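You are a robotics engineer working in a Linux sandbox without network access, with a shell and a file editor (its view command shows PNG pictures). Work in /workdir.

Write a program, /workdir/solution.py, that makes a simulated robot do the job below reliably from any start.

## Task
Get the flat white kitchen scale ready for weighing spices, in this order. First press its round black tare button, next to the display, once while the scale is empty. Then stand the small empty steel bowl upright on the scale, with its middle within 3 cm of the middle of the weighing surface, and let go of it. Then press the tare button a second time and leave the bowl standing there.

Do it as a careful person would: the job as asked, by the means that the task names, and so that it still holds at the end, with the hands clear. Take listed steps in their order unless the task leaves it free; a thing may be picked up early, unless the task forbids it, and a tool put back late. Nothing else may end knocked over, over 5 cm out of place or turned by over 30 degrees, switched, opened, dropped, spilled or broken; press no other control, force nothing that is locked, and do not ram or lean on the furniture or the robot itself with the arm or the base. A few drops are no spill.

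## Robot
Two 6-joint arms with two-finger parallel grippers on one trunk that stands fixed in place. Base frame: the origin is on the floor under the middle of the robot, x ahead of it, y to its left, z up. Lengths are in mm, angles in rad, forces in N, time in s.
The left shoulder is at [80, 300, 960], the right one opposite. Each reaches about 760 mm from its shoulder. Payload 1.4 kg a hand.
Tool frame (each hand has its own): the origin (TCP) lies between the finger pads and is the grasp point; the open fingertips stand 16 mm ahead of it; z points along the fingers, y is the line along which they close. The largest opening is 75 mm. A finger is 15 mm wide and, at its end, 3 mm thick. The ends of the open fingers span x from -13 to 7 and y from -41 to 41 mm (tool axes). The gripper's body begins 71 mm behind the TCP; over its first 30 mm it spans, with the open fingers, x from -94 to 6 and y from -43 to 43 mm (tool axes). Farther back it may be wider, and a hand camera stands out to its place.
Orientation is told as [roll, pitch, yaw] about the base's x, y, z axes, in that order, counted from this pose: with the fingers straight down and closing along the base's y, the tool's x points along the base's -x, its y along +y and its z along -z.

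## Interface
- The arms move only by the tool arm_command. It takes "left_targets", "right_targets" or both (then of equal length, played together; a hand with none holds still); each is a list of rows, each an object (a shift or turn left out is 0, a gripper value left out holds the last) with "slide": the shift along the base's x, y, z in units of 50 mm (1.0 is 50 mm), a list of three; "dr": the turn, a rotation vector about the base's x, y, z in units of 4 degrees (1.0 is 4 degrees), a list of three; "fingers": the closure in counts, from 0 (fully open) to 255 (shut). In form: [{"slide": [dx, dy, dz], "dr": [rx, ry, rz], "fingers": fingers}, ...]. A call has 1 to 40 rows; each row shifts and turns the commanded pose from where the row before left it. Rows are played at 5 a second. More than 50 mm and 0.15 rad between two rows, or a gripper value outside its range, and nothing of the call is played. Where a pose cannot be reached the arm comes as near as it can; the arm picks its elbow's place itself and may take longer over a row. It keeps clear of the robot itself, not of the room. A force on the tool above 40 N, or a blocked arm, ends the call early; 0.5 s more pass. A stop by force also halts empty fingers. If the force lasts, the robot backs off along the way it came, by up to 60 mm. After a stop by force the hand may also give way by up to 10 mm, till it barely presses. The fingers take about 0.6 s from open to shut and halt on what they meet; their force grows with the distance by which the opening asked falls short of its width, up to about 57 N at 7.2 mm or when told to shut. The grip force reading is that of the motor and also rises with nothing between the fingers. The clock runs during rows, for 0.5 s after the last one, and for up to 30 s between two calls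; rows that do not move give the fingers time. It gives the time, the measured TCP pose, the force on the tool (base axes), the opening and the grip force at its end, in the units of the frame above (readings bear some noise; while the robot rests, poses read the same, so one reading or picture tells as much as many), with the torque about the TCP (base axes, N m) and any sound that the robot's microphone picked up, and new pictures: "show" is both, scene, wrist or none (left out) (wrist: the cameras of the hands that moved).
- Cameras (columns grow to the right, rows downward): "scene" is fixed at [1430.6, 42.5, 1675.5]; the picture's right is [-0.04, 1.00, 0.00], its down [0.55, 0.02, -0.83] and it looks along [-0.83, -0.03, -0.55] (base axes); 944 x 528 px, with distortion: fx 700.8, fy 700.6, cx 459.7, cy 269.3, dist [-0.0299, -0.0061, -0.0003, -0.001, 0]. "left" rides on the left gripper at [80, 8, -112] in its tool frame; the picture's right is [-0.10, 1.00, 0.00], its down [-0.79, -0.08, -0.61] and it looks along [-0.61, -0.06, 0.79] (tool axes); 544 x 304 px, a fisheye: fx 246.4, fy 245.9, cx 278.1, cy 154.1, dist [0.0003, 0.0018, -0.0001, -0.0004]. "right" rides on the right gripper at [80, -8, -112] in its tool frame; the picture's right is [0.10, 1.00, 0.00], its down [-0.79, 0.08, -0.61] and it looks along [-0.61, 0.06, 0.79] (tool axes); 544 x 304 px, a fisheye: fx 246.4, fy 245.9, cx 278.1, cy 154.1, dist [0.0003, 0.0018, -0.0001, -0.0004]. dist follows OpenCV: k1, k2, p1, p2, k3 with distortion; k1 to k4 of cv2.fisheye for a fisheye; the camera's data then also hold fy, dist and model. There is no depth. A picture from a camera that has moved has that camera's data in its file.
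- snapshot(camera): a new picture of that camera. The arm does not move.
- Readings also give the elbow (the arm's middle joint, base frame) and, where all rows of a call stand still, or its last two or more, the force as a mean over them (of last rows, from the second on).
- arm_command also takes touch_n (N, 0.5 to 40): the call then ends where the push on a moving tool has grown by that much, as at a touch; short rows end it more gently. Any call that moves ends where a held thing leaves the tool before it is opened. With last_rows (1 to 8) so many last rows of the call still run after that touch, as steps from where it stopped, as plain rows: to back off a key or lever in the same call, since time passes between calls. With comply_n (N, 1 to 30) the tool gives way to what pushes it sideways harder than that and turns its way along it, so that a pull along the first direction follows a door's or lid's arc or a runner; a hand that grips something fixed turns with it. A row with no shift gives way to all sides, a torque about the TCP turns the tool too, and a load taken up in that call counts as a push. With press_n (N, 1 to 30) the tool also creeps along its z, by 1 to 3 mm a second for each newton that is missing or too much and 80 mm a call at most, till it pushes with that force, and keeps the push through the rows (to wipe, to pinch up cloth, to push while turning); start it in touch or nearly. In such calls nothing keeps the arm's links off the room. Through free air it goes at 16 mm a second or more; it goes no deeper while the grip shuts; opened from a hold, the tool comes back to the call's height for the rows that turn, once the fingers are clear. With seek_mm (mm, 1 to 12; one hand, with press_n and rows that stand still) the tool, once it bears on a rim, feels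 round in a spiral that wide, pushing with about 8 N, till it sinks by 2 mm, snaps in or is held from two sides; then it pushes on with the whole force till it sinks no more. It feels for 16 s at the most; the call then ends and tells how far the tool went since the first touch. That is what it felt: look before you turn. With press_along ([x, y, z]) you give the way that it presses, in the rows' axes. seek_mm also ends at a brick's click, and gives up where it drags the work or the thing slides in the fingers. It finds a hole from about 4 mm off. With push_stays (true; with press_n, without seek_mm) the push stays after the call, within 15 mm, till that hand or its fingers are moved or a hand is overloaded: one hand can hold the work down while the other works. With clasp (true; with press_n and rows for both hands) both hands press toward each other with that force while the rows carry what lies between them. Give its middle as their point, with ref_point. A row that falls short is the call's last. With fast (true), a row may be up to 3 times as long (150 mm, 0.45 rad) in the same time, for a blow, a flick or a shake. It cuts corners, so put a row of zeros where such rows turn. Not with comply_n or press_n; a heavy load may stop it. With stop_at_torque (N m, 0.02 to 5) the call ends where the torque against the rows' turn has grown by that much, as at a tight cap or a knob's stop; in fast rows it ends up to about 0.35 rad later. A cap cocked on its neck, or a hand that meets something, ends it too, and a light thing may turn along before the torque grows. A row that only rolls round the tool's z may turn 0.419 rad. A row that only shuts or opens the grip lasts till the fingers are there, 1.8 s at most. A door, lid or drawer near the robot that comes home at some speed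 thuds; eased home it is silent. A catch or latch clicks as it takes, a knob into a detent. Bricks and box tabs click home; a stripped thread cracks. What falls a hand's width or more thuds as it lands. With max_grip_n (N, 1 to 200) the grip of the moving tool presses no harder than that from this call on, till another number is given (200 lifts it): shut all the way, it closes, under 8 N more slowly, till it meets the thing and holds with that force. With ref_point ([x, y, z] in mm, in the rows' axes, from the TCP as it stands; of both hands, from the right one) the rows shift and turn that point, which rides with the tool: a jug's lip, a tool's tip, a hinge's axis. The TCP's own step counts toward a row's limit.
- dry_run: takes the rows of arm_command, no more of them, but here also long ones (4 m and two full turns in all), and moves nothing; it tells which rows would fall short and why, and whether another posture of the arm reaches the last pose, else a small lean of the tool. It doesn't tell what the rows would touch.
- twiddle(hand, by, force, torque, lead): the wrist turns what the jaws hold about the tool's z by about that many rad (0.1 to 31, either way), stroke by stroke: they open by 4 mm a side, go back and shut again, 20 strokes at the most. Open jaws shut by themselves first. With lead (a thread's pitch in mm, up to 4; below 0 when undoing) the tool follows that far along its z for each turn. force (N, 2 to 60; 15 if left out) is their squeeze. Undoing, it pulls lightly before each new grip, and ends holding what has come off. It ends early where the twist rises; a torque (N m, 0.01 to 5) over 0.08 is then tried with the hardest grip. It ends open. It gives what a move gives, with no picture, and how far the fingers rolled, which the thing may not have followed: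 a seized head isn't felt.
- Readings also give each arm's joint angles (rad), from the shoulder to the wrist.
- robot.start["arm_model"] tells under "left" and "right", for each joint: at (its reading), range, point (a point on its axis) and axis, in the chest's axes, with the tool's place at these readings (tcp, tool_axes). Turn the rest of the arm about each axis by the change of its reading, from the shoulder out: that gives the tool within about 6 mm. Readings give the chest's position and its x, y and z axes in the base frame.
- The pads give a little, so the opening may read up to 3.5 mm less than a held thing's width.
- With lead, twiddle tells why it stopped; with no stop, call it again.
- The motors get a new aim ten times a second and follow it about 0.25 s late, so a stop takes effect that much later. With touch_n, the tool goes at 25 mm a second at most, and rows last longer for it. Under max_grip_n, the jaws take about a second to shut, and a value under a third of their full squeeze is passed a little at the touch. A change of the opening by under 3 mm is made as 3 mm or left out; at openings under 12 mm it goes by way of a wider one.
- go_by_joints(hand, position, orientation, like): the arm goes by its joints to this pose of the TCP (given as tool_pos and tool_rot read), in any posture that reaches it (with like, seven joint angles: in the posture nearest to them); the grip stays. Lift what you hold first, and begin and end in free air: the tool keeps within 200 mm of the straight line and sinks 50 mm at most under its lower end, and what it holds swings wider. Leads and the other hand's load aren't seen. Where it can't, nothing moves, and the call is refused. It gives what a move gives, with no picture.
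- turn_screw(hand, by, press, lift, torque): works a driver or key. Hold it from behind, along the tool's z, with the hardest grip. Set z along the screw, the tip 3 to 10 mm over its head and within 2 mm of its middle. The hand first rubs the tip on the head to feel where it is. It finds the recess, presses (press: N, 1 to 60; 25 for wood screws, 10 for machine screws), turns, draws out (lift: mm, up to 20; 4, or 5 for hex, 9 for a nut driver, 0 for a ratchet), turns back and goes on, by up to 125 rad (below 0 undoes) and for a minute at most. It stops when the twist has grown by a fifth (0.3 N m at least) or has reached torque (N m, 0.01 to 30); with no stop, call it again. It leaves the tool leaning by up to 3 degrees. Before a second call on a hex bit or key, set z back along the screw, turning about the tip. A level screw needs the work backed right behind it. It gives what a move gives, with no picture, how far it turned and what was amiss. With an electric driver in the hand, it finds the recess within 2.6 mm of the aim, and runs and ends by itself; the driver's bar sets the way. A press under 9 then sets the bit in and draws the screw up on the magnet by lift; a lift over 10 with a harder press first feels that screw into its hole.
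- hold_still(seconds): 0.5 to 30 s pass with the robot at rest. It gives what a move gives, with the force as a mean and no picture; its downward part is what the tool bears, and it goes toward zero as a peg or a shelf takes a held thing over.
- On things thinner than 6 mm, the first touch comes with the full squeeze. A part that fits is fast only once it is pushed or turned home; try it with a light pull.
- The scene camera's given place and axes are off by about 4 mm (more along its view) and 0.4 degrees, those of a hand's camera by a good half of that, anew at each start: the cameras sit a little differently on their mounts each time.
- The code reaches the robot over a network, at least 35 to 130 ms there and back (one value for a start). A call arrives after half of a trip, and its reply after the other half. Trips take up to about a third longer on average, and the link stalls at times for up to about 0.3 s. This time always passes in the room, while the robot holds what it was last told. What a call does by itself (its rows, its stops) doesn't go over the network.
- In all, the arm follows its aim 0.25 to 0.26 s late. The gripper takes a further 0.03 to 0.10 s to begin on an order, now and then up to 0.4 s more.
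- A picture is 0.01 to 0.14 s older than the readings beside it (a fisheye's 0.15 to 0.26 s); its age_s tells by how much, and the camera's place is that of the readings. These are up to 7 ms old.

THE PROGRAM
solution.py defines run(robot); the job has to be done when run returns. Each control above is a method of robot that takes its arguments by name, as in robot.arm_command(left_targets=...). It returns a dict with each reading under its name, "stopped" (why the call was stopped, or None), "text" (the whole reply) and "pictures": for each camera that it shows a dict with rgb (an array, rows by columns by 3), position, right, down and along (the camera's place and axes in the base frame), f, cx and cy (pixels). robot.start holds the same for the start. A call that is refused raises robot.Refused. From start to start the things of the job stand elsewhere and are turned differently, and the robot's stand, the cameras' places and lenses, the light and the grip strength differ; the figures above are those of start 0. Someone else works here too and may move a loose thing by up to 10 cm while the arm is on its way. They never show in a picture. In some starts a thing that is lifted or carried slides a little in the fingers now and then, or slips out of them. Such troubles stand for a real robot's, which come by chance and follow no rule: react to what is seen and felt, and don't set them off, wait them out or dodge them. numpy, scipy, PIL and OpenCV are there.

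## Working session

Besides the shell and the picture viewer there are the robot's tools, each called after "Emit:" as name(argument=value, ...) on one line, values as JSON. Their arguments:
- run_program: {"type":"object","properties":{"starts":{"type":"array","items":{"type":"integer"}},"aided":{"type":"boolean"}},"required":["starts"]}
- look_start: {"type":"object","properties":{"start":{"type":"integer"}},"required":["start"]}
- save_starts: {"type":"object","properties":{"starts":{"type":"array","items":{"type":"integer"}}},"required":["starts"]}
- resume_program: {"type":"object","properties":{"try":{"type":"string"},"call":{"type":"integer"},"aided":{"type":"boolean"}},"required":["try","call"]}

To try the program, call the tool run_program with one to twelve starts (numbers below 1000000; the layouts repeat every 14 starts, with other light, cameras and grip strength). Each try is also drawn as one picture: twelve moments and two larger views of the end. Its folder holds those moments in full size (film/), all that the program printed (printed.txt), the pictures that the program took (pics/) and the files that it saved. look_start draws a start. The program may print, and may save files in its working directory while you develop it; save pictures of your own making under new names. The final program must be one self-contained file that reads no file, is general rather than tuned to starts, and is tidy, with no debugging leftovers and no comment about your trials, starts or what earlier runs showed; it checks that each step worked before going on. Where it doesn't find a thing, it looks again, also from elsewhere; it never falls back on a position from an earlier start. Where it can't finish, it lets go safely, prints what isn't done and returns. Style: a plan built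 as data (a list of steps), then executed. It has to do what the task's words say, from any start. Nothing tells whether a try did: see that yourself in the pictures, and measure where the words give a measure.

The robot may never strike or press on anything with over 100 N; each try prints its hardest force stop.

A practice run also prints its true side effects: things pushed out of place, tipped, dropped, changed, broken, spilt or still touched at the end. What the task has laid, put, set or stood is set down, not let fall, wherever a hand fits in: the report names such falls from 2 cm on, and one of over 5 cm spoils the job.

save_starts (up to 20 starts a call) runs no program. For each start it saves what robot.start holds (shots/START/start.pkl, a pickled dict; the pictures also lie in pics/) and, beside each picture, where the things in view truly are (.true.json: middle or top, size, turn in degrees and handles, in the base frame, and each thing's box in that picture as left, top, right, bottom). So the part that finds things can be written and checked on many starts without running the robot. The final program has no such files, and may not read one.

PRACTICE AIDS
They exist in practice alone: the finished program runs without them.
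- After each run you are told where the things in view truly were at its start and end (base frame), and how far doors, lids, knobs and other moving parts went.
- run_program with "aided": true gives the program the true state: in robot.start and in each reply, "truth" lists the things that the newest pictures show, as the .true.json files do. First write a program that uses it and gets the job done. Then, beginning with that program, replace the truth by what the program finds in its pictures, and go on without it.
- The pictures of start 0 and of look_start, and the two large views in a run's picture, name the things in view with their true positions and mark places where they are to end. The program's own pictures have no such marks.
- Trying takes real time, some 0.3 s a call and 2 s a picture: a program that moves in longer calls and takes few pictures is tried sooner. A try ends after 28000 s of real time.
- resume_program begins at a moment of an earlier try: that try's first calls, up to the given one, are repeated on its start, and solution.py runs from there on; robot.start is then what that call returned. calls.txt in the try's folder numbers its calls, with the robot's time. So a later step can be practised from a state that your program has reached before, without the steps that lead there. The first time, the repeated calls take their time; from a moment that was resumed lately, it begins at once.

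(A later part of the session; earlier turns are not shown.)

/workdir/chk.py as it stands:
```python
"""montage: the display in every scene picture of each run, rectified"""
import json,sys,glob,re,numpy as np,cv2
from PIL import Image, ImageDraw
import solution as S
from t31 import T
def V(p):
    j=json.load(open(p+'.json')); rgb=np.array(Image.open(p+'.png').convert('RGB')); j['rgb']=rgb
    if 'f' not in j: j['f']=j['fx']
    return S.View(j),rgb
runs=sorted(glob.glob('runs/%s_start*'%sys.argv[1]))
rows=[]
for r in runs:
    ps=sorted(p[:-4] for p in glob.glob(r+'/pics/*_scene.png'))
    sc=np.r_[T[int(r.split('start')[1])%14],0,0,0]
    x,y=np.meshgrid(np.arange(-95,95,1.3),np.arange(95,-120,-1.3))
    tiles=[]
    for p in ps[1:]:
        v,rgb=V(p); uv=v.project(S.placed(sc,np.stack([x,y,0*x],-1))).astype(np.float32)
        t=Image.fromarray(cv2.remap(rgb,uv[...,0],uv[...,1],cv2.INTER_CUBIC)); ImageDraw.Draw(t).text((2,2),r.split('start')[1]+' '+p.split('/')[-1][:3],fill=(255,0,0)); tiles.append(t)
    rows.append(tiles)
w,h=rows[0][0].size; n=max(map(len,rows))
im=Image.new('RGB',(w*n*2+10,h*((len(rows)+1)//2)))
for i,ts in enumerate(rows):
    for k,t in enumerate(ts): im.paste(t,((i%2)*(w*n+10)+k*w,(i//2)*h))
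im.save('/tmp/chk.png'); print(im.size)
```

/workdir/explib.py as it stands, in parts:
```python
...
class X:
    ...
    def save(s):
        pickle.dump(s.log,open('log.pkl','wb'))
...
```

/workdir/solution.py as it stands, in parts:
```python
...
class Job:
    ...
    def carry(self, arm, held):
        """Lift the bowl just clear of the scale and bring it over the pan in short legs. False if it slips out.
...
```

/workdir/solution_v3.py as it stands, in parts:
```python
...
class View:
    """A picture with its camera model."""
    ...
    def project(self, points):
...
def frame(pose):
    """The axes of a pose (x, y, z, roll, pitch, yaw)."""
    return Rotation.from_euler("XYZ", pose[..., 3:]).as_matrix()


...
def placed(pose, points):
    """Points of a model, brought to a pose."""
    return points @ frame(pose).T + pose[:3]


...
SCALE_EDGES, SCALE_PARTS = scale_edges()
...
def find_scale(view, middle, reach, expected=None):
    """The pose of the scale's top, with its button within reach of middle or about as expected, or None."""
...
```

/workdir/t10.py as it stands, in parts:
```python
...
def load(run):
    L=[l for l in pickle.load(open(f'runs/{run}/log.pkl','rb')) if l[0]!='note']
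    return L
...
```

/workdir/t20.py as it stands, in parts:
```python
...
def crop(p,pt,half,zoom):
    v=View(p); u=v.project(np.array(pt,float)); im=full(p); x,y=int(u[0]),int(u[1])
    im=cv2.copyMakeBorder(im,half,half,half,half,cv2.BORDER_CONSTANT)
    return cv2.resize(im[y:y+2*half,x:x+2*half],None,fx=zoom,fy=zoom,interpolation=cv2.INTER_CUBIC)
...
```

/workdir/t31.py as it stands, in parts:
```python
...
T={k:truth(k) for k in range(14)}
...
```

View /tmp/chk028.png

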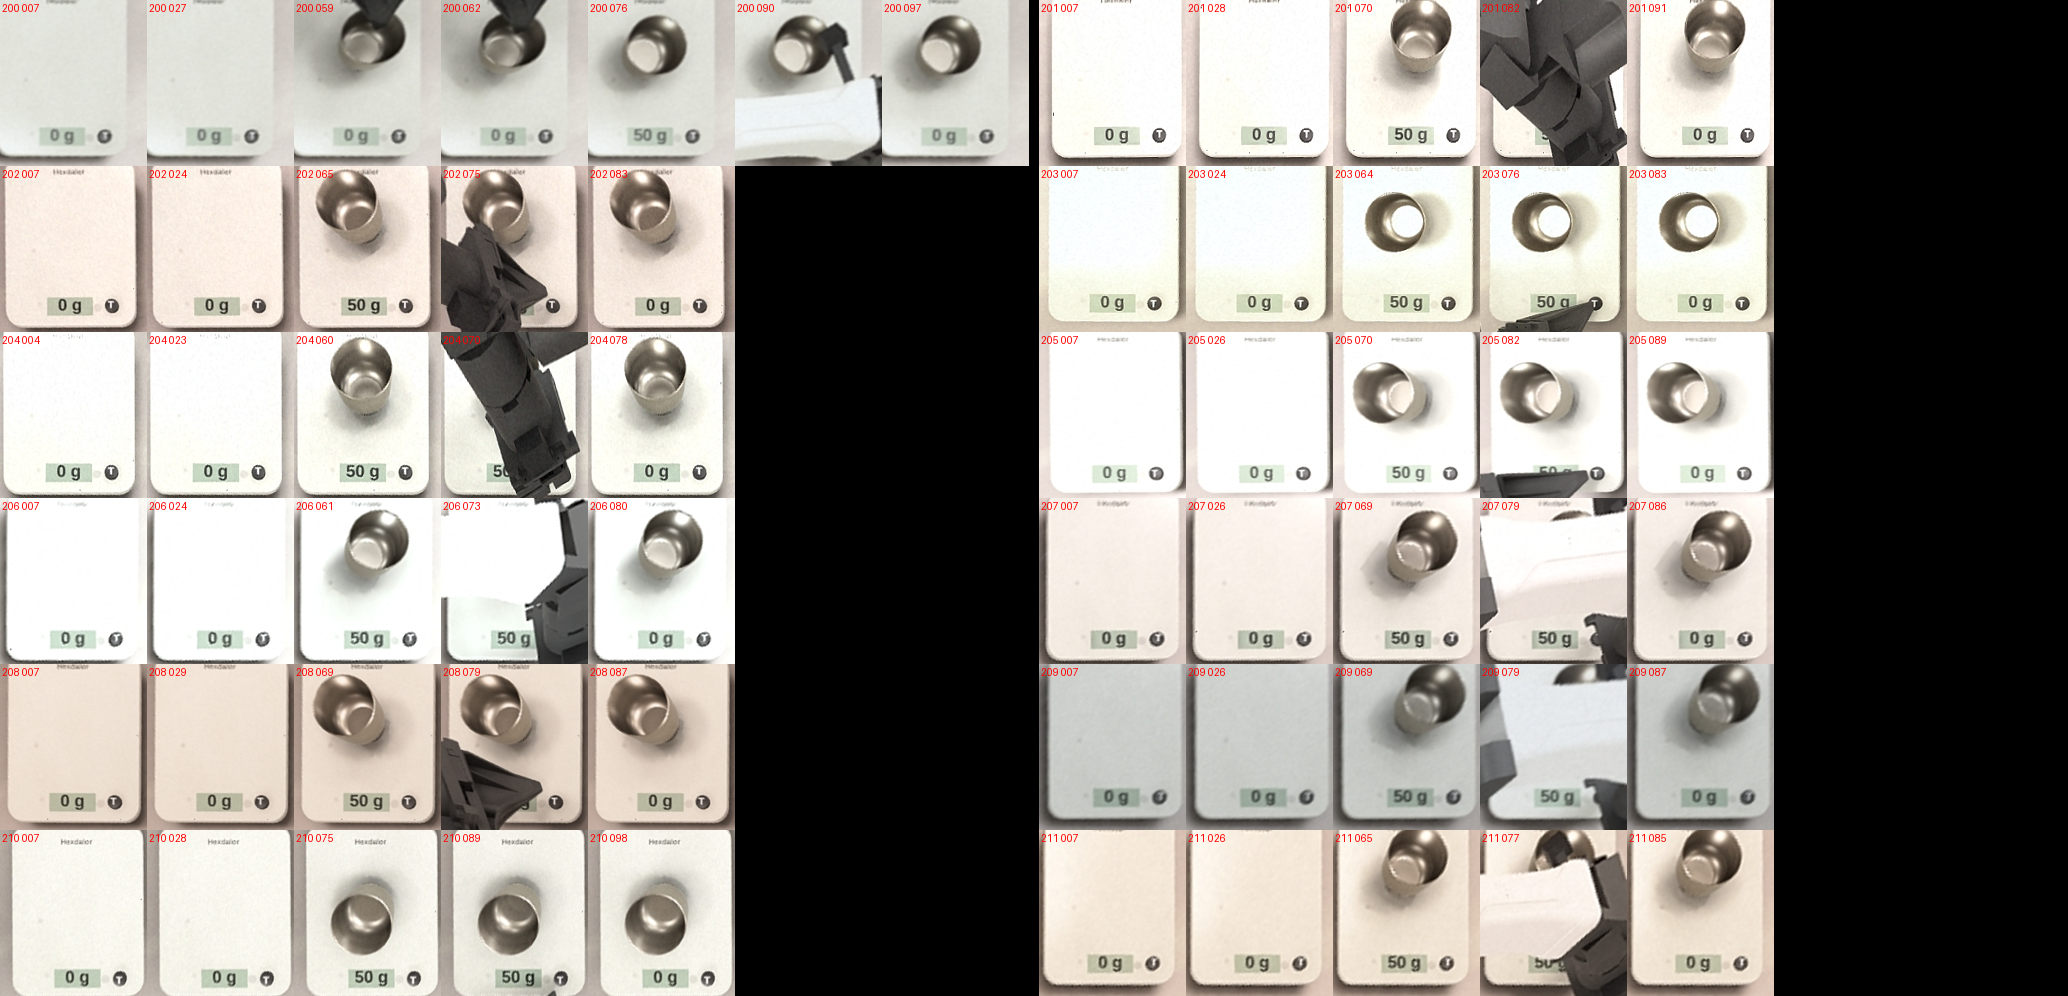

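Emit:
run_program(starts=[310,311,312,313,314,315,316,317,318,319,320,321], aided=false)

```text
start 310: the program ran to its end; ended at 124 s after 70 calls; force stops 0; side effects: none; picture: runs/029_start310/film.png
truly, at the start (base frame, mm): kitchen scale tare button middle [655.0, -126.0, 919.0], slid to -0.0 (shut 0.0, open 2.0); small steel bowl middle [495.0, 159.0, 918.0], turned 126.0 degrees; kitchen scale pan top [600.0, -22.0, 918.0], turned 0.0 degrees; spoon middle [665.0, 200.0, 909.0], turned 86.0 degrees; kitchen scale middle [600.0, -40.0, 909.0], turned 0.0 degrees; small dough ball middle [698.0, 429.0, 914.0]
truly, at the end (base frame, mm): kitchen scale tare button middle [655.0, -126.0, 919.0], slid to -0.0 (shut 0.0, open 2.0); small steel bowl middle [599.0, -24.0, 936.0], turned 111.0 degrees; kitchen scale pan top [600.0, -22.0, 918.0], turned 0.0 degrees
truly, parts that move: kitchen scale tare button slides from 0 (shut) to 2 (open) mm: -0 at the start, -0 to 2 on the way, -0 at the end; dial turns from 0 (shut) to 355 (open) degrees: 0 at the start, 0 to 0 on the way, 0 at the end
Done: the bowl stands on the scale, and the tare button clicked 2 times.

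start 311: the program ran to its end; ended at 119 s after 63 calls; force stops 0; side effects: none; picture: runs/029_start311/film.png
truly, at the start (base frame, mm): kitchen scale tare button middle [655.0, -76.0, 919.0], slid to -0.0 (shut 0.0, open 2.0); small steel bowl middle [412.0, 208.0, 918.0], turned -94.0 degrees; kitchen scale pan top [600.0, 28.0, 918.0], turned 0.0 degrees; spoon middle [665.0, 250.0, 909.0], turned 86.0 degrees; kitchen scale middle [600.0, 10.0, 909.0], turned 0.0 degrees; small dough ball middle [698.0, 479.0, 914.0]
truly, at the end (base frame, mm): kitchen scale tare button middle [655.0, -76.0, 919.0], slid to -0.0 (shut 0.0, open 2.0); small steel bowl middle [594.0, 29.0, 936.0], turned -113.0 degrees; kitchen scale pan top [600.0, 28.0, 918.0], turned 0.0 degrees
truly, parts that move: kitchen scale tare button slides from 0 (shut) to 2 (open) mm: -0 at the start, -0 to 2 on the way, -0 at the end
Done: the bowl stands on the scale, and the tare button clicked 2 times.

start 312: the program ran to its end; ended at 126 s after 72 calls; force stops 0; side effects: none; picture: runs/029_start312/film.png
truly, at the start (base frame, mm): kitchen scale tare button middle [655.0, -176.0, 919.0], slid to -0.0 (shut 0.0, open 2.0); small steel bowl middle [567.0, 261.0, 918.0], turned 56.0 degrees; kitchen scale pan top [600.0, -72.0, 918.0], turned 0.0 degrees; kitchen scale middle [600.0, -90.0, 909.0], turned 0.0 degrees; spoon middle [665.0, 150.0, 909.0], turned 86.0 degrees; small dough ball middle [698.0, 379.0, 914.0]
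truly, at the end (base frame, mm): kitchen scale tare button middle [655.0, -176.0, 919.0], slid to -0.0 (shut 0.0, open 2.0); small steel bowl middle [597.0, -81.0, 936.0], turned 20.0 degrees; kitchen scale pan top [600.0, -72.0, 918.0], turned 0.0 degrees
truly, parts that move: kitchen scale tare button slides from 0 (shut) to 2 (open) mm: -0 at the start, -0 to 2 on the way, -0 at the end; dial turns from 0 (shut) to 355 (open) degrees: 0 at the start, 0 to 0 on the way, 0 at the end
Done: the bowl stands on the scale, and the tare button clicked 2 times.

start 313: the program ran to its end; ended at 130 s after 71 calls; force stops 0; side effects: none; picture: runs/029_start313/film.png
truly, at the start (base frame, mm): kitchen scale tare button middle [655.0, -176.0, 919.0], slid to -0.0 (shut 0.0, open 2.0); small steel bowl middle [507.0, 151.0, 918.0], turned -146.0 degrees; kitchen scale pan top [600.0, -72.0, 918.0], turned 0.0 degrees; kitchen scale middle [600.0, -90.0, 909.0], turned 0.0 degrees; spoon middle [665.0, 150.0, 909.0], turned 86.0 degrees; small dough ball middle [698.0, 379.0, 914.0]
truly, at the end (base frame, mm): kitchen scale tare button middle [655.0, -176.0, 919.0], slid to -0.0 (shut 0.0, open 2.0); small steel bowl middle [601.0, -74.0, 936.0], turned -178.0 degrees; kitchen scale pan top [600.0, -72.0, 918.0], turned 0.0 degrees
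truly, parts that move: kitchen scale tare button slides from 0 (shut) to 2 (open) mm: -0 at the start, -0 to 2 on the way, -0 at the end; dial turns from 0 (shut) to 355 (open) degrees: 0 at the start, 0 to 0 on the way, 0 at the end
Done: the bowl stands on the scale, and the tare button clicked 2 times.

start 314: the program ran to its end; ended at 133 s after 75 calls; force stops 0; side effects: none; picture: runs/029_start314/film.png
truly, at the start (base frame, mm): kitchen scale tare button middle [655.0, -126.0, 919.0], slid to -0.0 (shut 0.0, open 2.0); small steel bowl middle [530.0, 319.0, 918.0], turned 85.0 degrees; kitchen scale pan top [600.0, -22.0, 918.0], turned 0.0 degrees; spoon middle [665.0, 200.0, 909.0], turned 86.0 degrees; kitchen scale middle [600.0, -40.0, 909.0], turned 0.0 degrees; small dough ball middle [698.0, 429.0, 914.0]; pastry brush middle [755.0, 220.0, 906.0], turned 94.0 degrees
truly, at the end (base frame, mm): kitchen scale tare button middle [655.0, -126.0, 919.0], slid to -0.0 (shut 0.0, open 2.0); small steel bowl middle [599.0, -20.0, 936.0], turned 46.0 degrees; kitchen scale pan top [600.0, -22.0, 918.0], turned 0.0 degrees
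truly, parts that move: kitchen scale tare button slides from 0 (shut) to 2 (open) mm: -0 at the start, -0 to 2 on the way, -0 at the end; dial turns from 0 (shut) to 355 (open) degrees: 0 at the start, 0 to 0 on the way, 0 at the end
Done: the bowl stands on the scale, and the tare button clicked 2 times.

start 315: the program ran to its end; ended at 126 s after 68 calls; force stops 0; side effects: none; picture: runs/029_start315/film.png
truly, at the start (base frame, mm): kitchen scale tare button middle [655.0, -176.0, 919.0], slid to -0.0 (shut 0.0, open 2.0); small steel bowl middle [534.0, 253.0, 918.0], turned -1.0 degrees; kitchen scale pan top [600.0, -72.0, 918.0], turned 0.0 degrees; kitchen scale middle [600.0, -90.0, 909.0], turned 0.0 degrees; spoon middle [665.0, 150.0, 909.0], turned 86.0 degrees; small dough ball middle [698.0, 379.0, 914.0]
truly, at the end (base frame, mm): kitchen scale tare button middle [655.0, -176.0, 919.0], slid to -0.0 (shut 0.0, open 2.0); small steel bowl middle [598.0, -72.0, 936.0], turned -45.0 degrees; kitchen scale pan top [600.0, -72.0, 918.0], turned 0.0 degrees
truly, parts that move: kitchen scale tare button slides from 0 (shut) to 2 (open) mm: -0 at the start, -0 to 2 on the way, -0 at the end; dial turns from 0 (shut) to 355 (open) degrees: 0 at the start, 0 to 0 on the way, 0 at the end
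Done: the bowl stands on the scale, and the tare button clicked 2 times.

start 316: the program ran to its end; ended at 102 s after 58 calls; force stops 0; side effects: none; picture: runs/029_start316/film.png
truly, at the start (base frame, mm): kitchen scale tare button middle [605.0, -176.0, 919.0], slid to -0.0 (shut 0.0, open 2.0); small steel bowl middle [414.0, 81.0, 918.0], turned -16.0 degrees; kitchen scale pan top [550.0, -72.0, 918.0], turned 0.0 degrees; spoon middle [615.0, 150.0, 909.0], turned 86.0 degrees; small dough ball middle [648.0, 379.0, 914.0]; pastry brush middle [705.0, 170.0, 906.0], turned 94.0 degrees
truly, at the end (base frame, mm): kitchen scale tare button middle [605.0, -176.0, 919.0], slid to -0.0 (shut 0.0, open 2.0); small steel bowl middle [551.0, -79.0, 936.0], turned -30.0 degrees; kitchen scale pan top [550.0, -72.0, 918.0], turned 0.0 degrees
truly, parts that move: kitchen scale tare button slides from 0 (shut) to 2 (open) mm: -0 at the start, -0 to 2 on the way, -0 at the end
Done: the bowl stands on the scale, and the tare button clicked 2 times.

start 317: the program ran to its end; ended at 135 s after 76 calls; force stops 0; side effects: none; picture: runs/029_start317/film.png
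truly, at the start (base frame, mm): kitchen scale tare button middle [655.0, -126.0, 919.0], slid to -0.0 (shut 0.0, open 2.0); small steel bowl middle [547.0, 211.0, 918.0], turned 34.0 degrees; kitchen scale pan top [600.0, -22.0, 918.0], turned 0.0 degrees; spoon middle [665.0, 200.0, 909.0], turned 86.0 degrees; kitchen scale middle [600.0, -40.0, 909.0], turned 0.0 degrees; small dough ball middle [698.0, 429.0, 914.0]
truly, at the end (base frame, mm): kitchen scale tare button middle [655.0, -126.0, 919.0], slid to -0.0 (shut 0.0, open 2.0); small steel bowl middle [593.0, -23.0, 936.0], turned 4.0 degrees; kitchen scale pan top [600.0, -22.0, 918.0], turned 0.0 degrees
truly, parts that move: kitchen scale tare button slides from 0 (shut) to 2 (open) mm: -0 at the start, -0 to 2 on the way, -0 at the end; dial turns from 0 (shut) to 355 (open) degrees: 0 at the start, 0 to 0 on the way, 0 at the end
Done: the bowl stands on the scale, and the tare button clicked 2 times.

start 318: the program ran to its end; ended at 112 s after 64 calls; force stops 0; side effects: none; picture: runs/029_start318/film.png
truly, at the start (base frame, mm): kitchen scale tare button middle [655.0, -176.0, 919.0], slid to -0.0 (shut 0.0, open 2.0); small steel bowl middle [437.0, 34.0, 918.0], turned -46.0 degrees; kitchen scale pan top [600.0, -72.0, 918.0], turned 0.0 degrees; kitchen scale middle [600.0, -90.0, 909.0], turned 0.0 degrees; spoon middle [665.0, 150.0, 909.0], turned 86.0 degrees; small dough ball middle [698.0, 379.0, 914.0]
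truly, at the end (base frame, mm): kitchen scale tare button middle [655.0, -176.0, 919.0], slid to -0.0 (shut 0.0, open 2.0); small steel bowl middle [603.0, -66.0, 936.0], turned -55.0 degrees; kitchen scale pan top [600.0, -72.0, 918.0], turned 0.0 degrees
truly, parts that move: kitchen scale tare button slides from 0 (shut) to 2 (open) mm: -0 at the start, -0 to 1.7 on the way, -0 at the end
Done: the bowl stands on the scale, and the tare button clicked 2 times.

start 319: the program ran to its end; ended at 120 s after 68 calls; force stops 0; side effects: none; picture: runs/029_start319/film.png
truly, at the start (base frame, mm): kitchen scale tare button middle [655.0, -126.0, 919.0], slid to -0.0 (shut 0.0, open 2.0); small steel bowl middle [393.0, 195.0, 918.0], turned 33.0 degrees; kitchen scale pan top [600.0, -22.0, 918.0], turned 0.0 degrees; spoon middle [665.0, 200.0, 909.0], turned 86.0 degrees; kitchen scale middle [600.0, -40.0, 909.0], turned 0.0 degrees; small dough ball middle [698.0, 429.0, 914.0]
truly, at the end (base frame, mm): kitchen scale tare button middle [655.0, -126.0, 919.0], slid to -0.0 (shut 0.0, open 2.0); small steel bowl middle [596.0, -18.0, 936.0], turned 14.0 degrees; kitchen scale pan top [600.0, -22.0, 918.0], turned 0.0 degrees
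truly, parts that move: kitchen scale tare button slides from 0 (shut) to 2 (open) mm: -0 at the start, -0 to 2 on the way, -0 at the end
Done: the bowl stands on the scale, and the tare button clicked 2 times.

start 320: the program ran to its end; ended at 123 s after 70 calls; force stops 0; side effects: none; picture: runs/029_start320/film.png
truly, at the start (base frame, mm): kitchen scale tare button middle [655.0, -76.0, 919.0], slid to -0.0 (shut 0.0, open 2.0); small steel bowl middle [524.0, 255.0, 918.0], turned 56.0 degrees; kitchen scale pan top [600.0, 28.0, 918.0], turned 0.0 degrees; spoon middle [665.0, 250.0, 909.0], turned 86.0 degrees; kitchen scale middle [600.0, 10.0, 909.0], turned 0.0 degrees; small dough ball middle [698.0, 479.0, 914.0]
truly, at the end (base frame, mm): kitchen scale tare button middle [655.0, -76.0, 919.0], slid to -0.0 (shut 0.0, open 2.0); small steel bowl middle [592.0, 23.0, 936.0], turned 25.0 degrees; kitchen scale pan top [600.0, 28.0, 918.0], turned 0.0 degrees
truly, parts that move: kitchen scale tare button slides from 0 (shut) to 2 (open) mm: -0 at the start, -0 to 2 on the way, -0 at the end; dial turns from 0 (shut) to 355 (open) degrees: 0 at the start, 0 to 0 on the way, 0 at the end
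Done: the bowl stands on the scale, and the tare button clicked 2 times.

start 321: the program ran to its end; ended at 118 s after 64 calls; force stops 0; side effects: none; picture: runs/029_start321/film.png
truly, at the start (base frame, mm): kitchen scale tare button middle [655.0, -126.0, 919.0], slid to -0.0 (shut 0.0, open 2.0); small steel bowl middle [479.0, 289.0, 918.0], turned 80.0 degrees; kitchen scale pan top [600.0, -22.0, 918.0], turned 0.0 degrees; spoon middle [665.0, 200.0, 909.0], turned 86.0 degrees; kitchen scale middle [600.0, -40.0, 909.0], turned 0.0 degrees; small dough ball middle [698.0, 429.0, 914.0]
truly, at the end (base frame, mm): kitchen scale tare button middle [655.0, -126.0, 919.0], slid to -0.0 (shut 0.0, open 2.0); small steel bowl middle [601.0, -15.0, 936.0], turned 28.0 degrees; kitchen scale pan top [600.0, -22.0, 918.0], turned 0.0 degrees
truly, parts that move: kitchen scale tare button slides from 0 (shut) to 2 (open) mm: -0 at the start, -0 to 2 on the way, -0 at the end; dial turns from 0 (shut) to 355 (open) degrees: 0 at the start, 0 to 0 on the way, 0 at the end
Done: the bowl stands on the scale, and the tare button clicked 2 times.
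```

```bash
cd /workdir && python3 - <<'E'
import json,numpy as np
from PIL import Image, ImageDraw
import solution_v3 as A, solution as B
from t31 import T
np.set_printoptions(precision=2,suppress=True)
im=Image.new('RGB',(544*3,304*2))
for i,p in enumerate(['046','048','053','056','058','061']):
    p='runs/028_start200/pics/%s_left'%p
    j=json.load(open(p+'.json')); img=Image.open(p+'.png').convert('RGB'); j['rgb']=np.array(img)
    true=np.r_[T[200%14],0,0,0]; D=ImageDraw.Draw(img); D.text((4,4),p[5:],fill=(255,0,0))
    res=[]
    for S,c in ((A,(255,0,0)),(B,(0,0,255))):
        v=S.View(j); s=S.find_scale(v,S.placed(true,S.BUTTON_AT),130,true)
        res.append(None if s is None else (s-true,round(float((v.position-s[:3])@S.frame(s)[:,2]))))
        if s is not None:
            for u in v.project(S.placed(s,S.SCALE_EDGES[0][:,0])): D.ellipse([u[0]-1,u[1]-1,u[0]+1,u[1]+1],fill=c)
    print(p[5:],j['position'],res)
    im.paste(img,((i%3)*544,(i//3)*304))
im.save('/tmp/w200.png')
E
```

```text
028_start200/pics/046_left [413.7, 282.5, 956.1] [(array([ -0.83,   5.56, -31.73,   0.02,   0.04,  -0.  ]), 58), (array([ -0.83,   5.56, -31.73,   0.02,   0.04,  -0.  ]), 58)]
028_start200/pics/048_left [430.7, 204.5, 954.5] [(array([ -8.01,  18.89, -27.39,   0.01,   0.07,   0.02]), 48), (array([ -8.01,  18.89, -27.39,   0.01,   0.07,   0.02]), 48)]
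028_start200/pics/053_left [477.5, 22.7, 953.9] [None, None]
028_start200/pics/056_left [491.6, 18.2, 955.5] [(array([  0.39,   8.3 , -15.4 ,   0.05,   0.06,   0.01]), 41), (array([  0.39,   8.3 , -15.4 ,   0.05,   0.06,   0.01]), 41)]
028_start200/pics/058_left [492.6, 27.1, 946.7] [None, None]
028_start200/pics/061_left [483.1, 21.9, 946.6] [None, None]
```

View /tmp/w200.png

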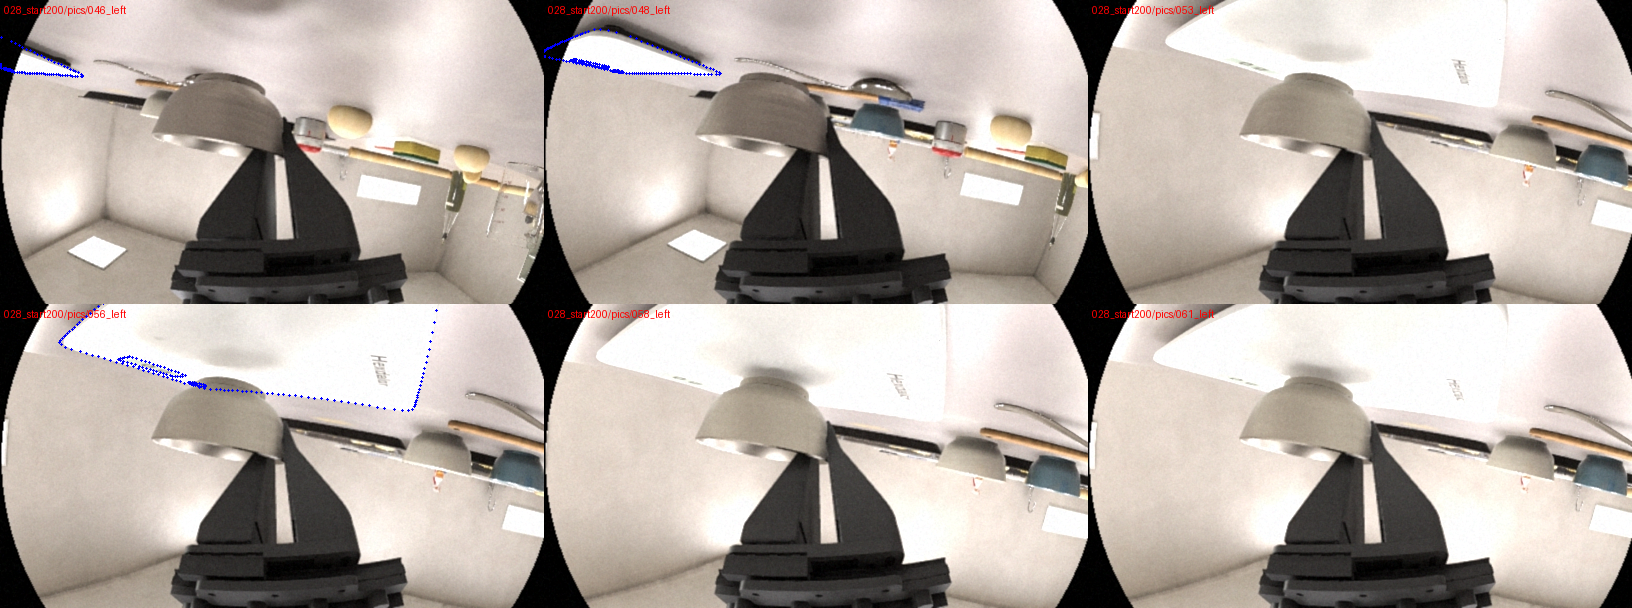

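Emit:
run_program(starts=[322,323,324,325,326,327,328,329,330,331,332,333], aided=false)

```text
start 322: the program ran to its end; ended at 126 s after 73 calls; force stops 0; side effects: none; picture: runs/030_start322/film.png
truly, at the start (base frame, mm): kitchen scale tare button middle [655.0, -176.0, 919.0], slid to -0.0 (shut 0.0, open 2.0); small steel bowl middle [450.0, 122.0, 918.0], turned -20.0 degrees; kitchen scale pan top [600.0, -72.0, 918.0], turned 0.0 degrees; kitchen scale middle [600.0, -90.0, 909.0], turned 0.0 degrees; spoon middle [665.0, 150.0, 909.0], turned 86.0 degrees; small dough ball middle [698.0, 379.0, 914.0]
truly, at the end (base frame, mm): kitchen scale tare button middle [655.0, -176.0, 919.0], slid to -0.0 (shut 0.0, open 2.0); small steel bowl middle [588.0, -75.0, 936.0], turned -47.0 degrees; kitchen scale pan top [600.0, -72.0, 918.0], turned 0.0 degrees
truly, parts that move: kitchen scale tare button slides from 0 (shut) to 2 (open) mm: -0 at the start, -0 to 2 on the way, -0 at the end
Done: the bowl stands on the scale, and the tare button clicked 2 times.

start 323: the program ran to its end; ended at 123 s after 69 calls; force stops 0; side effects: none; picture: runs/030_start323/film.png
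truly, at the start (base frame, mm): kitchen scale tare button middle [655.0, -76.0, 919.0], slid to -0.0 (shut 0.0, open 2.0); small steel bowl middle [470.0, 318.0, 918.0], turned -125.0 degrees; kitchen scale pan top [600.0, 28.0, 918.0], turned 0.0 degrees; spoon middle [665.0, 250.0, 909.0], turned 86.0 degrees; kitchen scale middle [600.0, 10.0, 909.0], turned 0.0 degrees; small dough ball middle [698.0, 479.0, 914.0]; pastry brush middle [755.0, 270.0, 906.0], turned 94.0 degrees
truly, at the end (base frame, mm): kitchen scale tare button middle [655.0, -76.0, 919.0], slid to -0.0 (shut 0.0, open 2.0); small steel bowl middle [598.0, 30.0, 936.0], turned 178.0 degrees; kitchen scale pan top [600.0, 28.0, 918.0], turned 0.0 degrees
truly, parts that move: kitchen scale tare button slides from 0 (shut) to 2 (open) mm: -0 at the start, -0 to 2 on the way, -0 at the end; dial turns from 0 (shut) to 355 (open) degrees: 0 at the start, 0 to 0 on the way, 0 at the end
Done: the bowl stands on the scale, and the tare button clicked 2 times.

start 324: the program ran to its end; ended at 123 s after 70 calls; force stops 0; side effects: none; picture: runs/030_start324/film.png
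truly, at the start (base frame, mm): kitchen scale tare button middle [655.0, -126.0, 919.0], slid to -0.0 (shut 0.0, open 2.0); small steel bowl middle [495.0, 159.0, 918.0], turned 126.0 degrees; kitchen scale pan top [600.0, -22.0, 918.0], turned 0.0 degrees; spoon middle [665.0, 200.0, 909.0], turned 86.0 degrees; kitchen scale middle [600.0, -40.0, 909.0], turned 0.0 degrees; small dough ball middle [698.0, 429.0, 914.0]
truly, at the end (base frame, mm): kitchen scale tare button middle [655.0, -126.0, 919.0], slid to -0.0 (shut 0.0, open 2.0); small steel bowl middle [597.0, -18.0, 936.0], turned 99.0 degrees; kitchen scale pan top [600.0, -22.0, 918.0], turned 0.0 degrees
truly, parts that move: kitchen scale tare button slides from 0 (shut) to 2 (open) mm: -0 at the start, -0 to 2 on the way, -0 at the end
Done: the bowl stands on the scale, and the tare button clicked 2 times.

start 325: the program ran to its end; ended at 114 s after 63 calls; force stops 0; side effects: none; picture: runs/030_start325/film.png
truly, at the start (base frame, mm): kitchen scale tare button middle [655.0, -76.0, 919.0], slid to -0.0 (shut 0.0, open 2.0); small steel bowl middle [412.0, 208.0, 918.0], turned -94.0 degrees; kitchen scale pan top [600.0, 28.0, 918.0], turned 0.0 degrees; spoon middle [665.0, 250.0, 909.0], turned 86.0 degrees; kitchen scale middle [600.0, 10.0, 909.0], turned 0.0 degrees; small dough ball middle [698.0, 479.0, 914.0]
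truly, at the end (base frame, mm): kitchen scale tare button middle [655.0, -76.0, 919.0], slid to -0.0 (shut 0.0, open 2.0); small steel bowl middle [591.0, 32.0, 936.0], turned -119.0 degrees; kitchen scale pan top [600.0, 28.0, 918.0], turned 0.0 degrees
truly, parts that move: kitchen scale tare button slides from 0 (shut) to 2 (open) mm: -0 at the start, -0 to 2 on the way, -0 at the end
Done: the bowl stands on the scale, and the tare button clicked 2 times.

start 326: the program ran to its end; ended at 121 s after 69 calls; force stops 0; side effects: none; picture: runs/030_start326/film.png
truly, at the start (base frame, mm): kitchen scale tare button middle [655.0, -176.0, 919.0], slid to -0.0 (shut 0.0, open 2.0); small steel bowl middle [567.0, 261.0, 918.0], turned 56.0 degrees; kitchen scale pan top [600.0, -72.0, 918.0], turned 0.0 degrees; kitchen scale middle [600.0, -90.0, 909.0], turned 0.0 degrees; spoon middle [665.0, 150.0, 909.0], turned 86.0 degrees; small dough ball middle [698.0, 379.0, 914.0]
truly, at the end (base frame, mm): kitchen scale tare button middle [655.0, -176.0, 919.0], slid to -0.0 (shut 0.0, open 2.0); small steel bowl middle [596.0, -79.0, 936.0], turned 13.0 degrees; kitchen scale pan top [600.0, -72.0, 918.0], turned 0.0 degrees
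truly, parts that move: kitchen scale tare button slides from 0 (shut) to 2 (open) mm: -0 at the start, -0 to 2 on the way, -0 at the end; dial turns from 0 (shut) to 355 (open) degrees: 0 at the start, 0 to 0 on the way, 0 at the end
Done: the bowl stands on the scale, and the tare button clicked 2 times.

start 327: the program ran to its end; ended at 124 s after 67 calls; force stops 0; side effects: none; picture: runs/030_start327/film.png
truly, at the start (base frame, mm): kitchen scale tare button middle [655.0, -176.0, 919.0], slid to -0.0 (shut 0.0, open 2.0); small steel bowl middle [507.0, 151.0, 918.0], turned -146.0 degrees; kitchen scale pan top [600.0, -72.0, 918.0], turned 0.0 degrees; kitchen scale middle [600.0, -90.0, 909.0], turned 0.0 degrees; spoon middle [665.0, 150.0, 909.0], turned 86.0 degrees; small dough ball middle [698.0, 379.0, 914.0]
truly, at the end (base frame, mm): kitchen scale tare button middle [655.0, -176.0, 919.0], slid to -0.0 (shut 0.0, open 2.0); small steel bowl middle [599.0, -71.0, 936.0], turned -151.0 degrees; kitchen scale pan top [600.0, -72.0, 918.0], turned 0.0 degrees
truly, parts that move: kitchen scale tare button slides from 0 (shut) to 2 (open) mm: -0 at the start, -0 to 2 on the way, -0 at the end; dial turns from 0 (shut) to 355 (open) degrees: 0 at the start, 0 to 0 on the way, 0 at the end
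Done: the bowl stands on the scale, and the tare button clicked 2 times.

start 328: the program ran to its end; ended at 130 s after 72 calls; force stops 0; side effects: none; picture: runs/030_start328/film.png
truly, at the start (base frame, mm): kitchen scale tare button middle [655.0, -126.0, 919.0], slid to -0.0 (shut 0.0, open 2.0); small steel bowl middle [530.0, 319.0, 918.0], turned 85.0 degrees; kitchen scale pan top [600.0, -22.0, 918.0], turned 0.0 degrees; spoon middle [665.0, 200.0, 909.0], turned 86.0 degrees; kitchen scale middle [600.0, -40.0, 909.0], turned 0.0 degrees; small dough ball middle [698.0, 429.0, 914.0]; pastry brush middle [755.0, 220.0, 906.0], turned 94.0 degrees
truly, at the end (base frame, mm): kitchen scale tare button middle [655.0, -126.0, 919.0], slid to -0.0 (shut 0.0, open 2.0); small steel bowl middle [601.0, -23.0, 936.0], turned 42.0 degrees; kitchen scale pan top [600.0, -22.0, 918.0], turned 0.0 degrees
truly, parts that move: kitchen scale tare button slides from 0 (shut) to 2 (open) mm: -0 at the start, -0 to 2 on the way, -0 at the end; dial turns from 0 (shut) to 355 (open) degrees: 0 at the start, 0 to 0 on the way, 0 at the end
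Done: the bowl stands on the scale, and the tare button clicked 2 times.

start 329: the program ran to its end; ended at 117 s after 64 calls; force stops 0; side effects: none; picture: runs/030_start329/film.png
truly, at the start (base frame, mm): kitchen scale tare button middle [655.0, -176.0, 919.0], slid to -0.0 (shut 0.0, open 2.0); small steel bowl middle [534.0, 253.0, 918.0], turned -1.0 degrees; kitchen scale pan top [600.0, -72.0, 918.0], turned 0.0 degrees; kitchen scale middle [600.0, -90.0, 909.0], turned 0.0 degrees; spoon middle [665.0, 150.0, 909.0], turned 86.0 degrees; small dough ball middle [698.0, 379.0, 914.0]
truly, at the end (base frame, mm): kitchen scale tare button middle [655.0, -176.0, 919.0], slid to -0.0 (shut 0.0, open 2.0); small steel bowl middle [601.0, -70.0, 936.0], turned -33.0 degrees; kitchen scale pan top [600.0, -72.0, 918.0], turned 0.0 degrees
truly, parts that move: kitchen scale tare button slides from 0 (shut) to 2 (open) mm: -0 at the start, -0 to 2 on the way, -0 at the end; dial turns from 0 (shut) to 355 (open) degrees: 0 at the start, 0 to 0 on the way, 0 at the end
Done: the bowl stands on the scale, and the tare button clicked 2 times.

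start 330: the program ran to its end; ended at 105 s after 61 calls; force stops 0; side effects: none; picture: runs/030_start330/film.png
truly, at the start (base frame, mm): kitchen scale tare button middle [605.0, -176.0, 919.0], slid to -0.0 (shut 0.0, open 2.0); small steel bowl middle [414.0, 81.0, 918.0], turned -16.0 degrees; kitchen scale pan top [550.0, -72.0, 918.0], turned 0.0 degrees; spoon middle [615.0, 150.0, 909.0], turned 86.0 degrees; small dough ball middle [648.0, 379.0, 914.0]; pastry brush middle [705.0, 170.0, 906.0], turned 94.0 degrees
truly, at the end (base frame, mm): kitchen scale tare button middle [605.0, -176.0, 919.0], slid to -0.0 (shut 0.0, open 2.0); small steel bowl middle [547.0, -70.0, 936.0], turned -32.0 degrees; kitchen scale pan top [550.0, -72.0, 918.0], turned 0.0 degrees
truly, parts that move: kitchen scale tare button slides from 0 (shut) to 2 (open) mm: -0 at the start, -0 to 2 on the way, -0 at the end
Done: the bowl stands on the scale, and the tare button clicked 2 times.

start 331: the program ran to its end; ended at 122 s after 67 calls; force stops 0; side effects: none; picture: runs/030_start331/film.png
truly, at the start (base frame, mm): kitchen scale tare button middle [655.0, -126.0, 919.0], slid to -0.0 (shut 0.0, open 2.0); small steel bowl middle [547.0, 211.0, 918.0], turned 34.0 degrees; kitchen scale pan top [600.0, -22.0, 918.0], turned 0.0 degrees; spoon middle [665.0, 200.0, 909.0], turned 86.0 degrees; kitchen scale middle [600.0, -40.0, 909.0], turned 0.0 degrees; small dough ball middle [698.0, 429.0, 914.0]
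truly, at the end (base frame, mm): kitchen scale tare button middle [655.0, -126.0, 919.0], slid to -0.0 (shut 0.0, open 2.0); small steel bowl middle [599.0, -19.0, 936.0], turned 6.0 degrees; kitchen scale pan top [600.0, -22.0, 918.0], turned 0.0 degrees
truly, parts that move: kitchen scale tare button slides from 0 (shut) to 2 (open) mm: -0 at the start, -0 to 2 on the way, -0 at the end; dial turns from 0 (shut) to 355 (open) degrees: 0 at the start, 0 to 0 on the way, 0 at the end
Done: the bowl stands on the scale, and the tare button clicked 2 times.

start 332: the program ran to its end; ended at 116 s after 65 calls; force stops 0; side effects: none; picture: runs/030_start332/film.png
truly, at the start (base frame, mm): kitchen scale tare button middle [655.0, -176.0, 919.0], slid to -0.0 (shut 0.0, open 2.0); small steel bowl middle [437.0, 34.0, 918.0], turned -46.0 degrees; kitchen scale pan top [600.0, -72.0, 918.0], turned 0.0 degrees; kitchen scale middle [600.0, -90.0, 909.0], turned 0.0 degrees; spoon middle [665.0, 150.0, 909.0], turned 86.0 degrees; small dough ball middle [698.0, 379.0, 914.0]
truly, at the end (base frame, mm): kitchen scale tare button middle [655.0, -176.0, 919.0], slid to -0.0 (shut 0.0, open 2.0); small steel bowl middle [598.0, -76.0, 936.0], turned -60.0 degrees; kitchen scale pan top [600.0, -72.0, 918.0], turned 0.0 degrees
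truly, parts that move: kitchen scale tare button slides from 0 (shut) to 2 (open) mm: -0 at the start, -0 to 2 on the way, -0 at the end
Done: the bowl stands on the scale, and the tare button clicked 2 times.

start 333: the program ran to its end; ended at 122 s after 69 calls; force stops 0; side effects: none; picture: runs/030_start333/film.png
truly, at the start (base frame, mm): kitchen scale tare button middle [655.0, -126.0, 919.0], slid to -0.0 (shut 0.0, open 2.0); small steel bowl middle [393.0, 195.0, 918.0], turned 33.0 degrees; kitchen scale pan top [600.0, -22.0, 918.0], turned 0.0 degrees; spoon middle [665.0, 200.0, 909.0], turned 86.0 degrees; kitchen scale middle [600.0, -40.0, 909.0], turned 0.0 degrees; small dough ball middle [698.0, 429.0, 914.0]
truly, at the end (base frame, mm): kitchen scale tare button middle [655.0, -126.0, 919.0], slid to -0.0 (shut 0.0, open 2.0); small steel bowl middle [593.0, -21.0, 936.0], turned 8.0 degrees; kitchen scale pan top [600.0, -22.0, 918.0], turned 0.0 degrees
truly, parts that move: kitchen scale tare button slides from 0 (shut) to 2 (open) mm: -0 at the start, -0 to 2 on the way, -0 at the end
Done: the bowl stands on the scale, and the tare button clicked 2 times.
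```

```bash
cd /workdir; cmp solution.py runs/030_start333/solution.py && cmp solution.py runs/029_start310/solution.py && echo "solution.py is the file that was tried"; for b in 029 030; do rm -f /tmp/chk.png; python3 chk.py $b && cp /tmp/chk.png /tmp/chk$b.png; done
cat > t34.py <<'E'
"""first and last picture of each carry, side by side"""
import json,glob,numpy as np
from PIL import Image, ImageDraw
runs=sorted(glob.glob('runs/029_start*')+glob.glob('runs/030_start*'))
w,h=200,140
im=Image.new('RGB',((2*w+8)*4,h*6))
for i,r in enumerate(runs):
    names=[p.split('/')[-1][:-4] for p in sorted(glob.glob(r+'/pics/*.png'))][3:]
    sc=[k for k,n in enumerate(names) if 'scene' in n]
    part=names[sc[1]+1:sc[2]]
    z=[json.load(open(f'{r}/pics/{n}.json'))['position'][2] for n in part]
    low=int(np.argmin(z)); carry=part[low+1:]
    print(r[5:],'scene pics',len(sc),'camera heights',[round(v) for v in z])
    for k,n in enumerate((carry[0],carry[-1])):
        x=120 if 'left' in n else 210
        t=Image.open(f'{r}/pics/{n}.png').convert('RGB').crop((x,50,x+230,211)).resize((w,h)); ImageDraw.Draw(t).text((2,2),r[-3:]+' '+n,fill=(255,0,0))
        im.paste(t,((i%4)*(2*w+8)+k*w,(i//4)*h))
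im.save('/tmp/carry.png')
E
python3 t34.py
```

```text
solution.py is the file that was tried
(1774, 996)
(1480, 996)
029_start310 scene pics 5 camera heights [1112, 1022, 994, 976, 962, 1001, 994, 999, 1001]
029_start311 scene pics 5 camera heights [1113, 1017, 981, 964, 948, 991, 981, 980, 984]
029_start312 scene pics 6 camera heights [1090, 983, 951, 936, 918, 914, 913, 953, 948, 944, 953, 941]
029_start313 scene pics 5 camera heights [1045, 1003, 965, 952, 932, 980, 972, 968, 970, 973]
029_start314 scene pics 5 camera heights [1101, 1014, 1099, 1078, 1018, 995, 978, 963, 1000, 999, 997, 992, 995, 1001]
029_start315 scene pics 5 camera heights [1101, 994, 964, 949, 936, 931, 973, 966, 967, 969]
029_start316 scene pics 5 camera heights [1115, 1018, 986, 969, 955, 998, 988, 990]
029_start317 scene pics 5 camera heights [1092, 995, 1100, 1109, 1005, 971, 951, 935, 977, 965, 970, 970]
029_start318 scene pics 5 camera heights [1091, 1040, 1013, 994, 978, 1018, 1009, 1012]
029_start319 scene pics 5 camera heights [1113, 1010, 968, 950, 934, 977, 968, 969, 965]
029_start320 scene pics 5 camera heights [1105, 1013, 980, 961, 948, 988, 982, 985, 985, 984]
029_start321 scene pics 5 camera heights [1114, 1014, 984, 968, 955, 951, 996, 992, 994, 994]
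030_start322 scene pics 5 camera heights [1114, 996, 961, 944, 933, 927, 971, 961, 960, 962]
030_start323 scene pics 5 camera heights [1113, 1026, 988, 973, 955, 951, 999, 988, 990, 990]
030_start324 scene pics 5 camera heights [1112, 1017, 990, 973, 958, 999, 995, 998]
030_start325 scene pics 5 camera heights [1115, 1023, 984, 966, 951, 996, 982, 986, 986]
030_start326 scene pics 5 camera heights [1090, 980, 947, 934, 918, 911, 953, 946, 943, 944, 952]
030_start327 scene pics 5 camera heights [1044, 1005, 969, 955, 937, 982, 967, 968]
030_start328 scene pics 5 camera heights [1098, 1014, 990, 973, 958, 998, 992, 996, 996, 993]
030_start329 scene pics 5 camera heights [1098, 1000, 971, 954, 943, 985, 973, 978, 978]
030_start330 scene pics 5 camera heights [1115, 1024, 992, 974, 963, 957, 1000, 992, 992]
030_start331 scene pics 5 camera heights [1091, 1002, 971, 955, 940, 978, 971, 976, 976]
030_start332 scene pics 5 camera heights [1088, 1038, 1011, 991, 975, 1014, 1009, 1008]
030_start333 scene pics 5 camera heights [1114, 1003, 961, 941, 927, 971, 963, 964, 963, 962]
```

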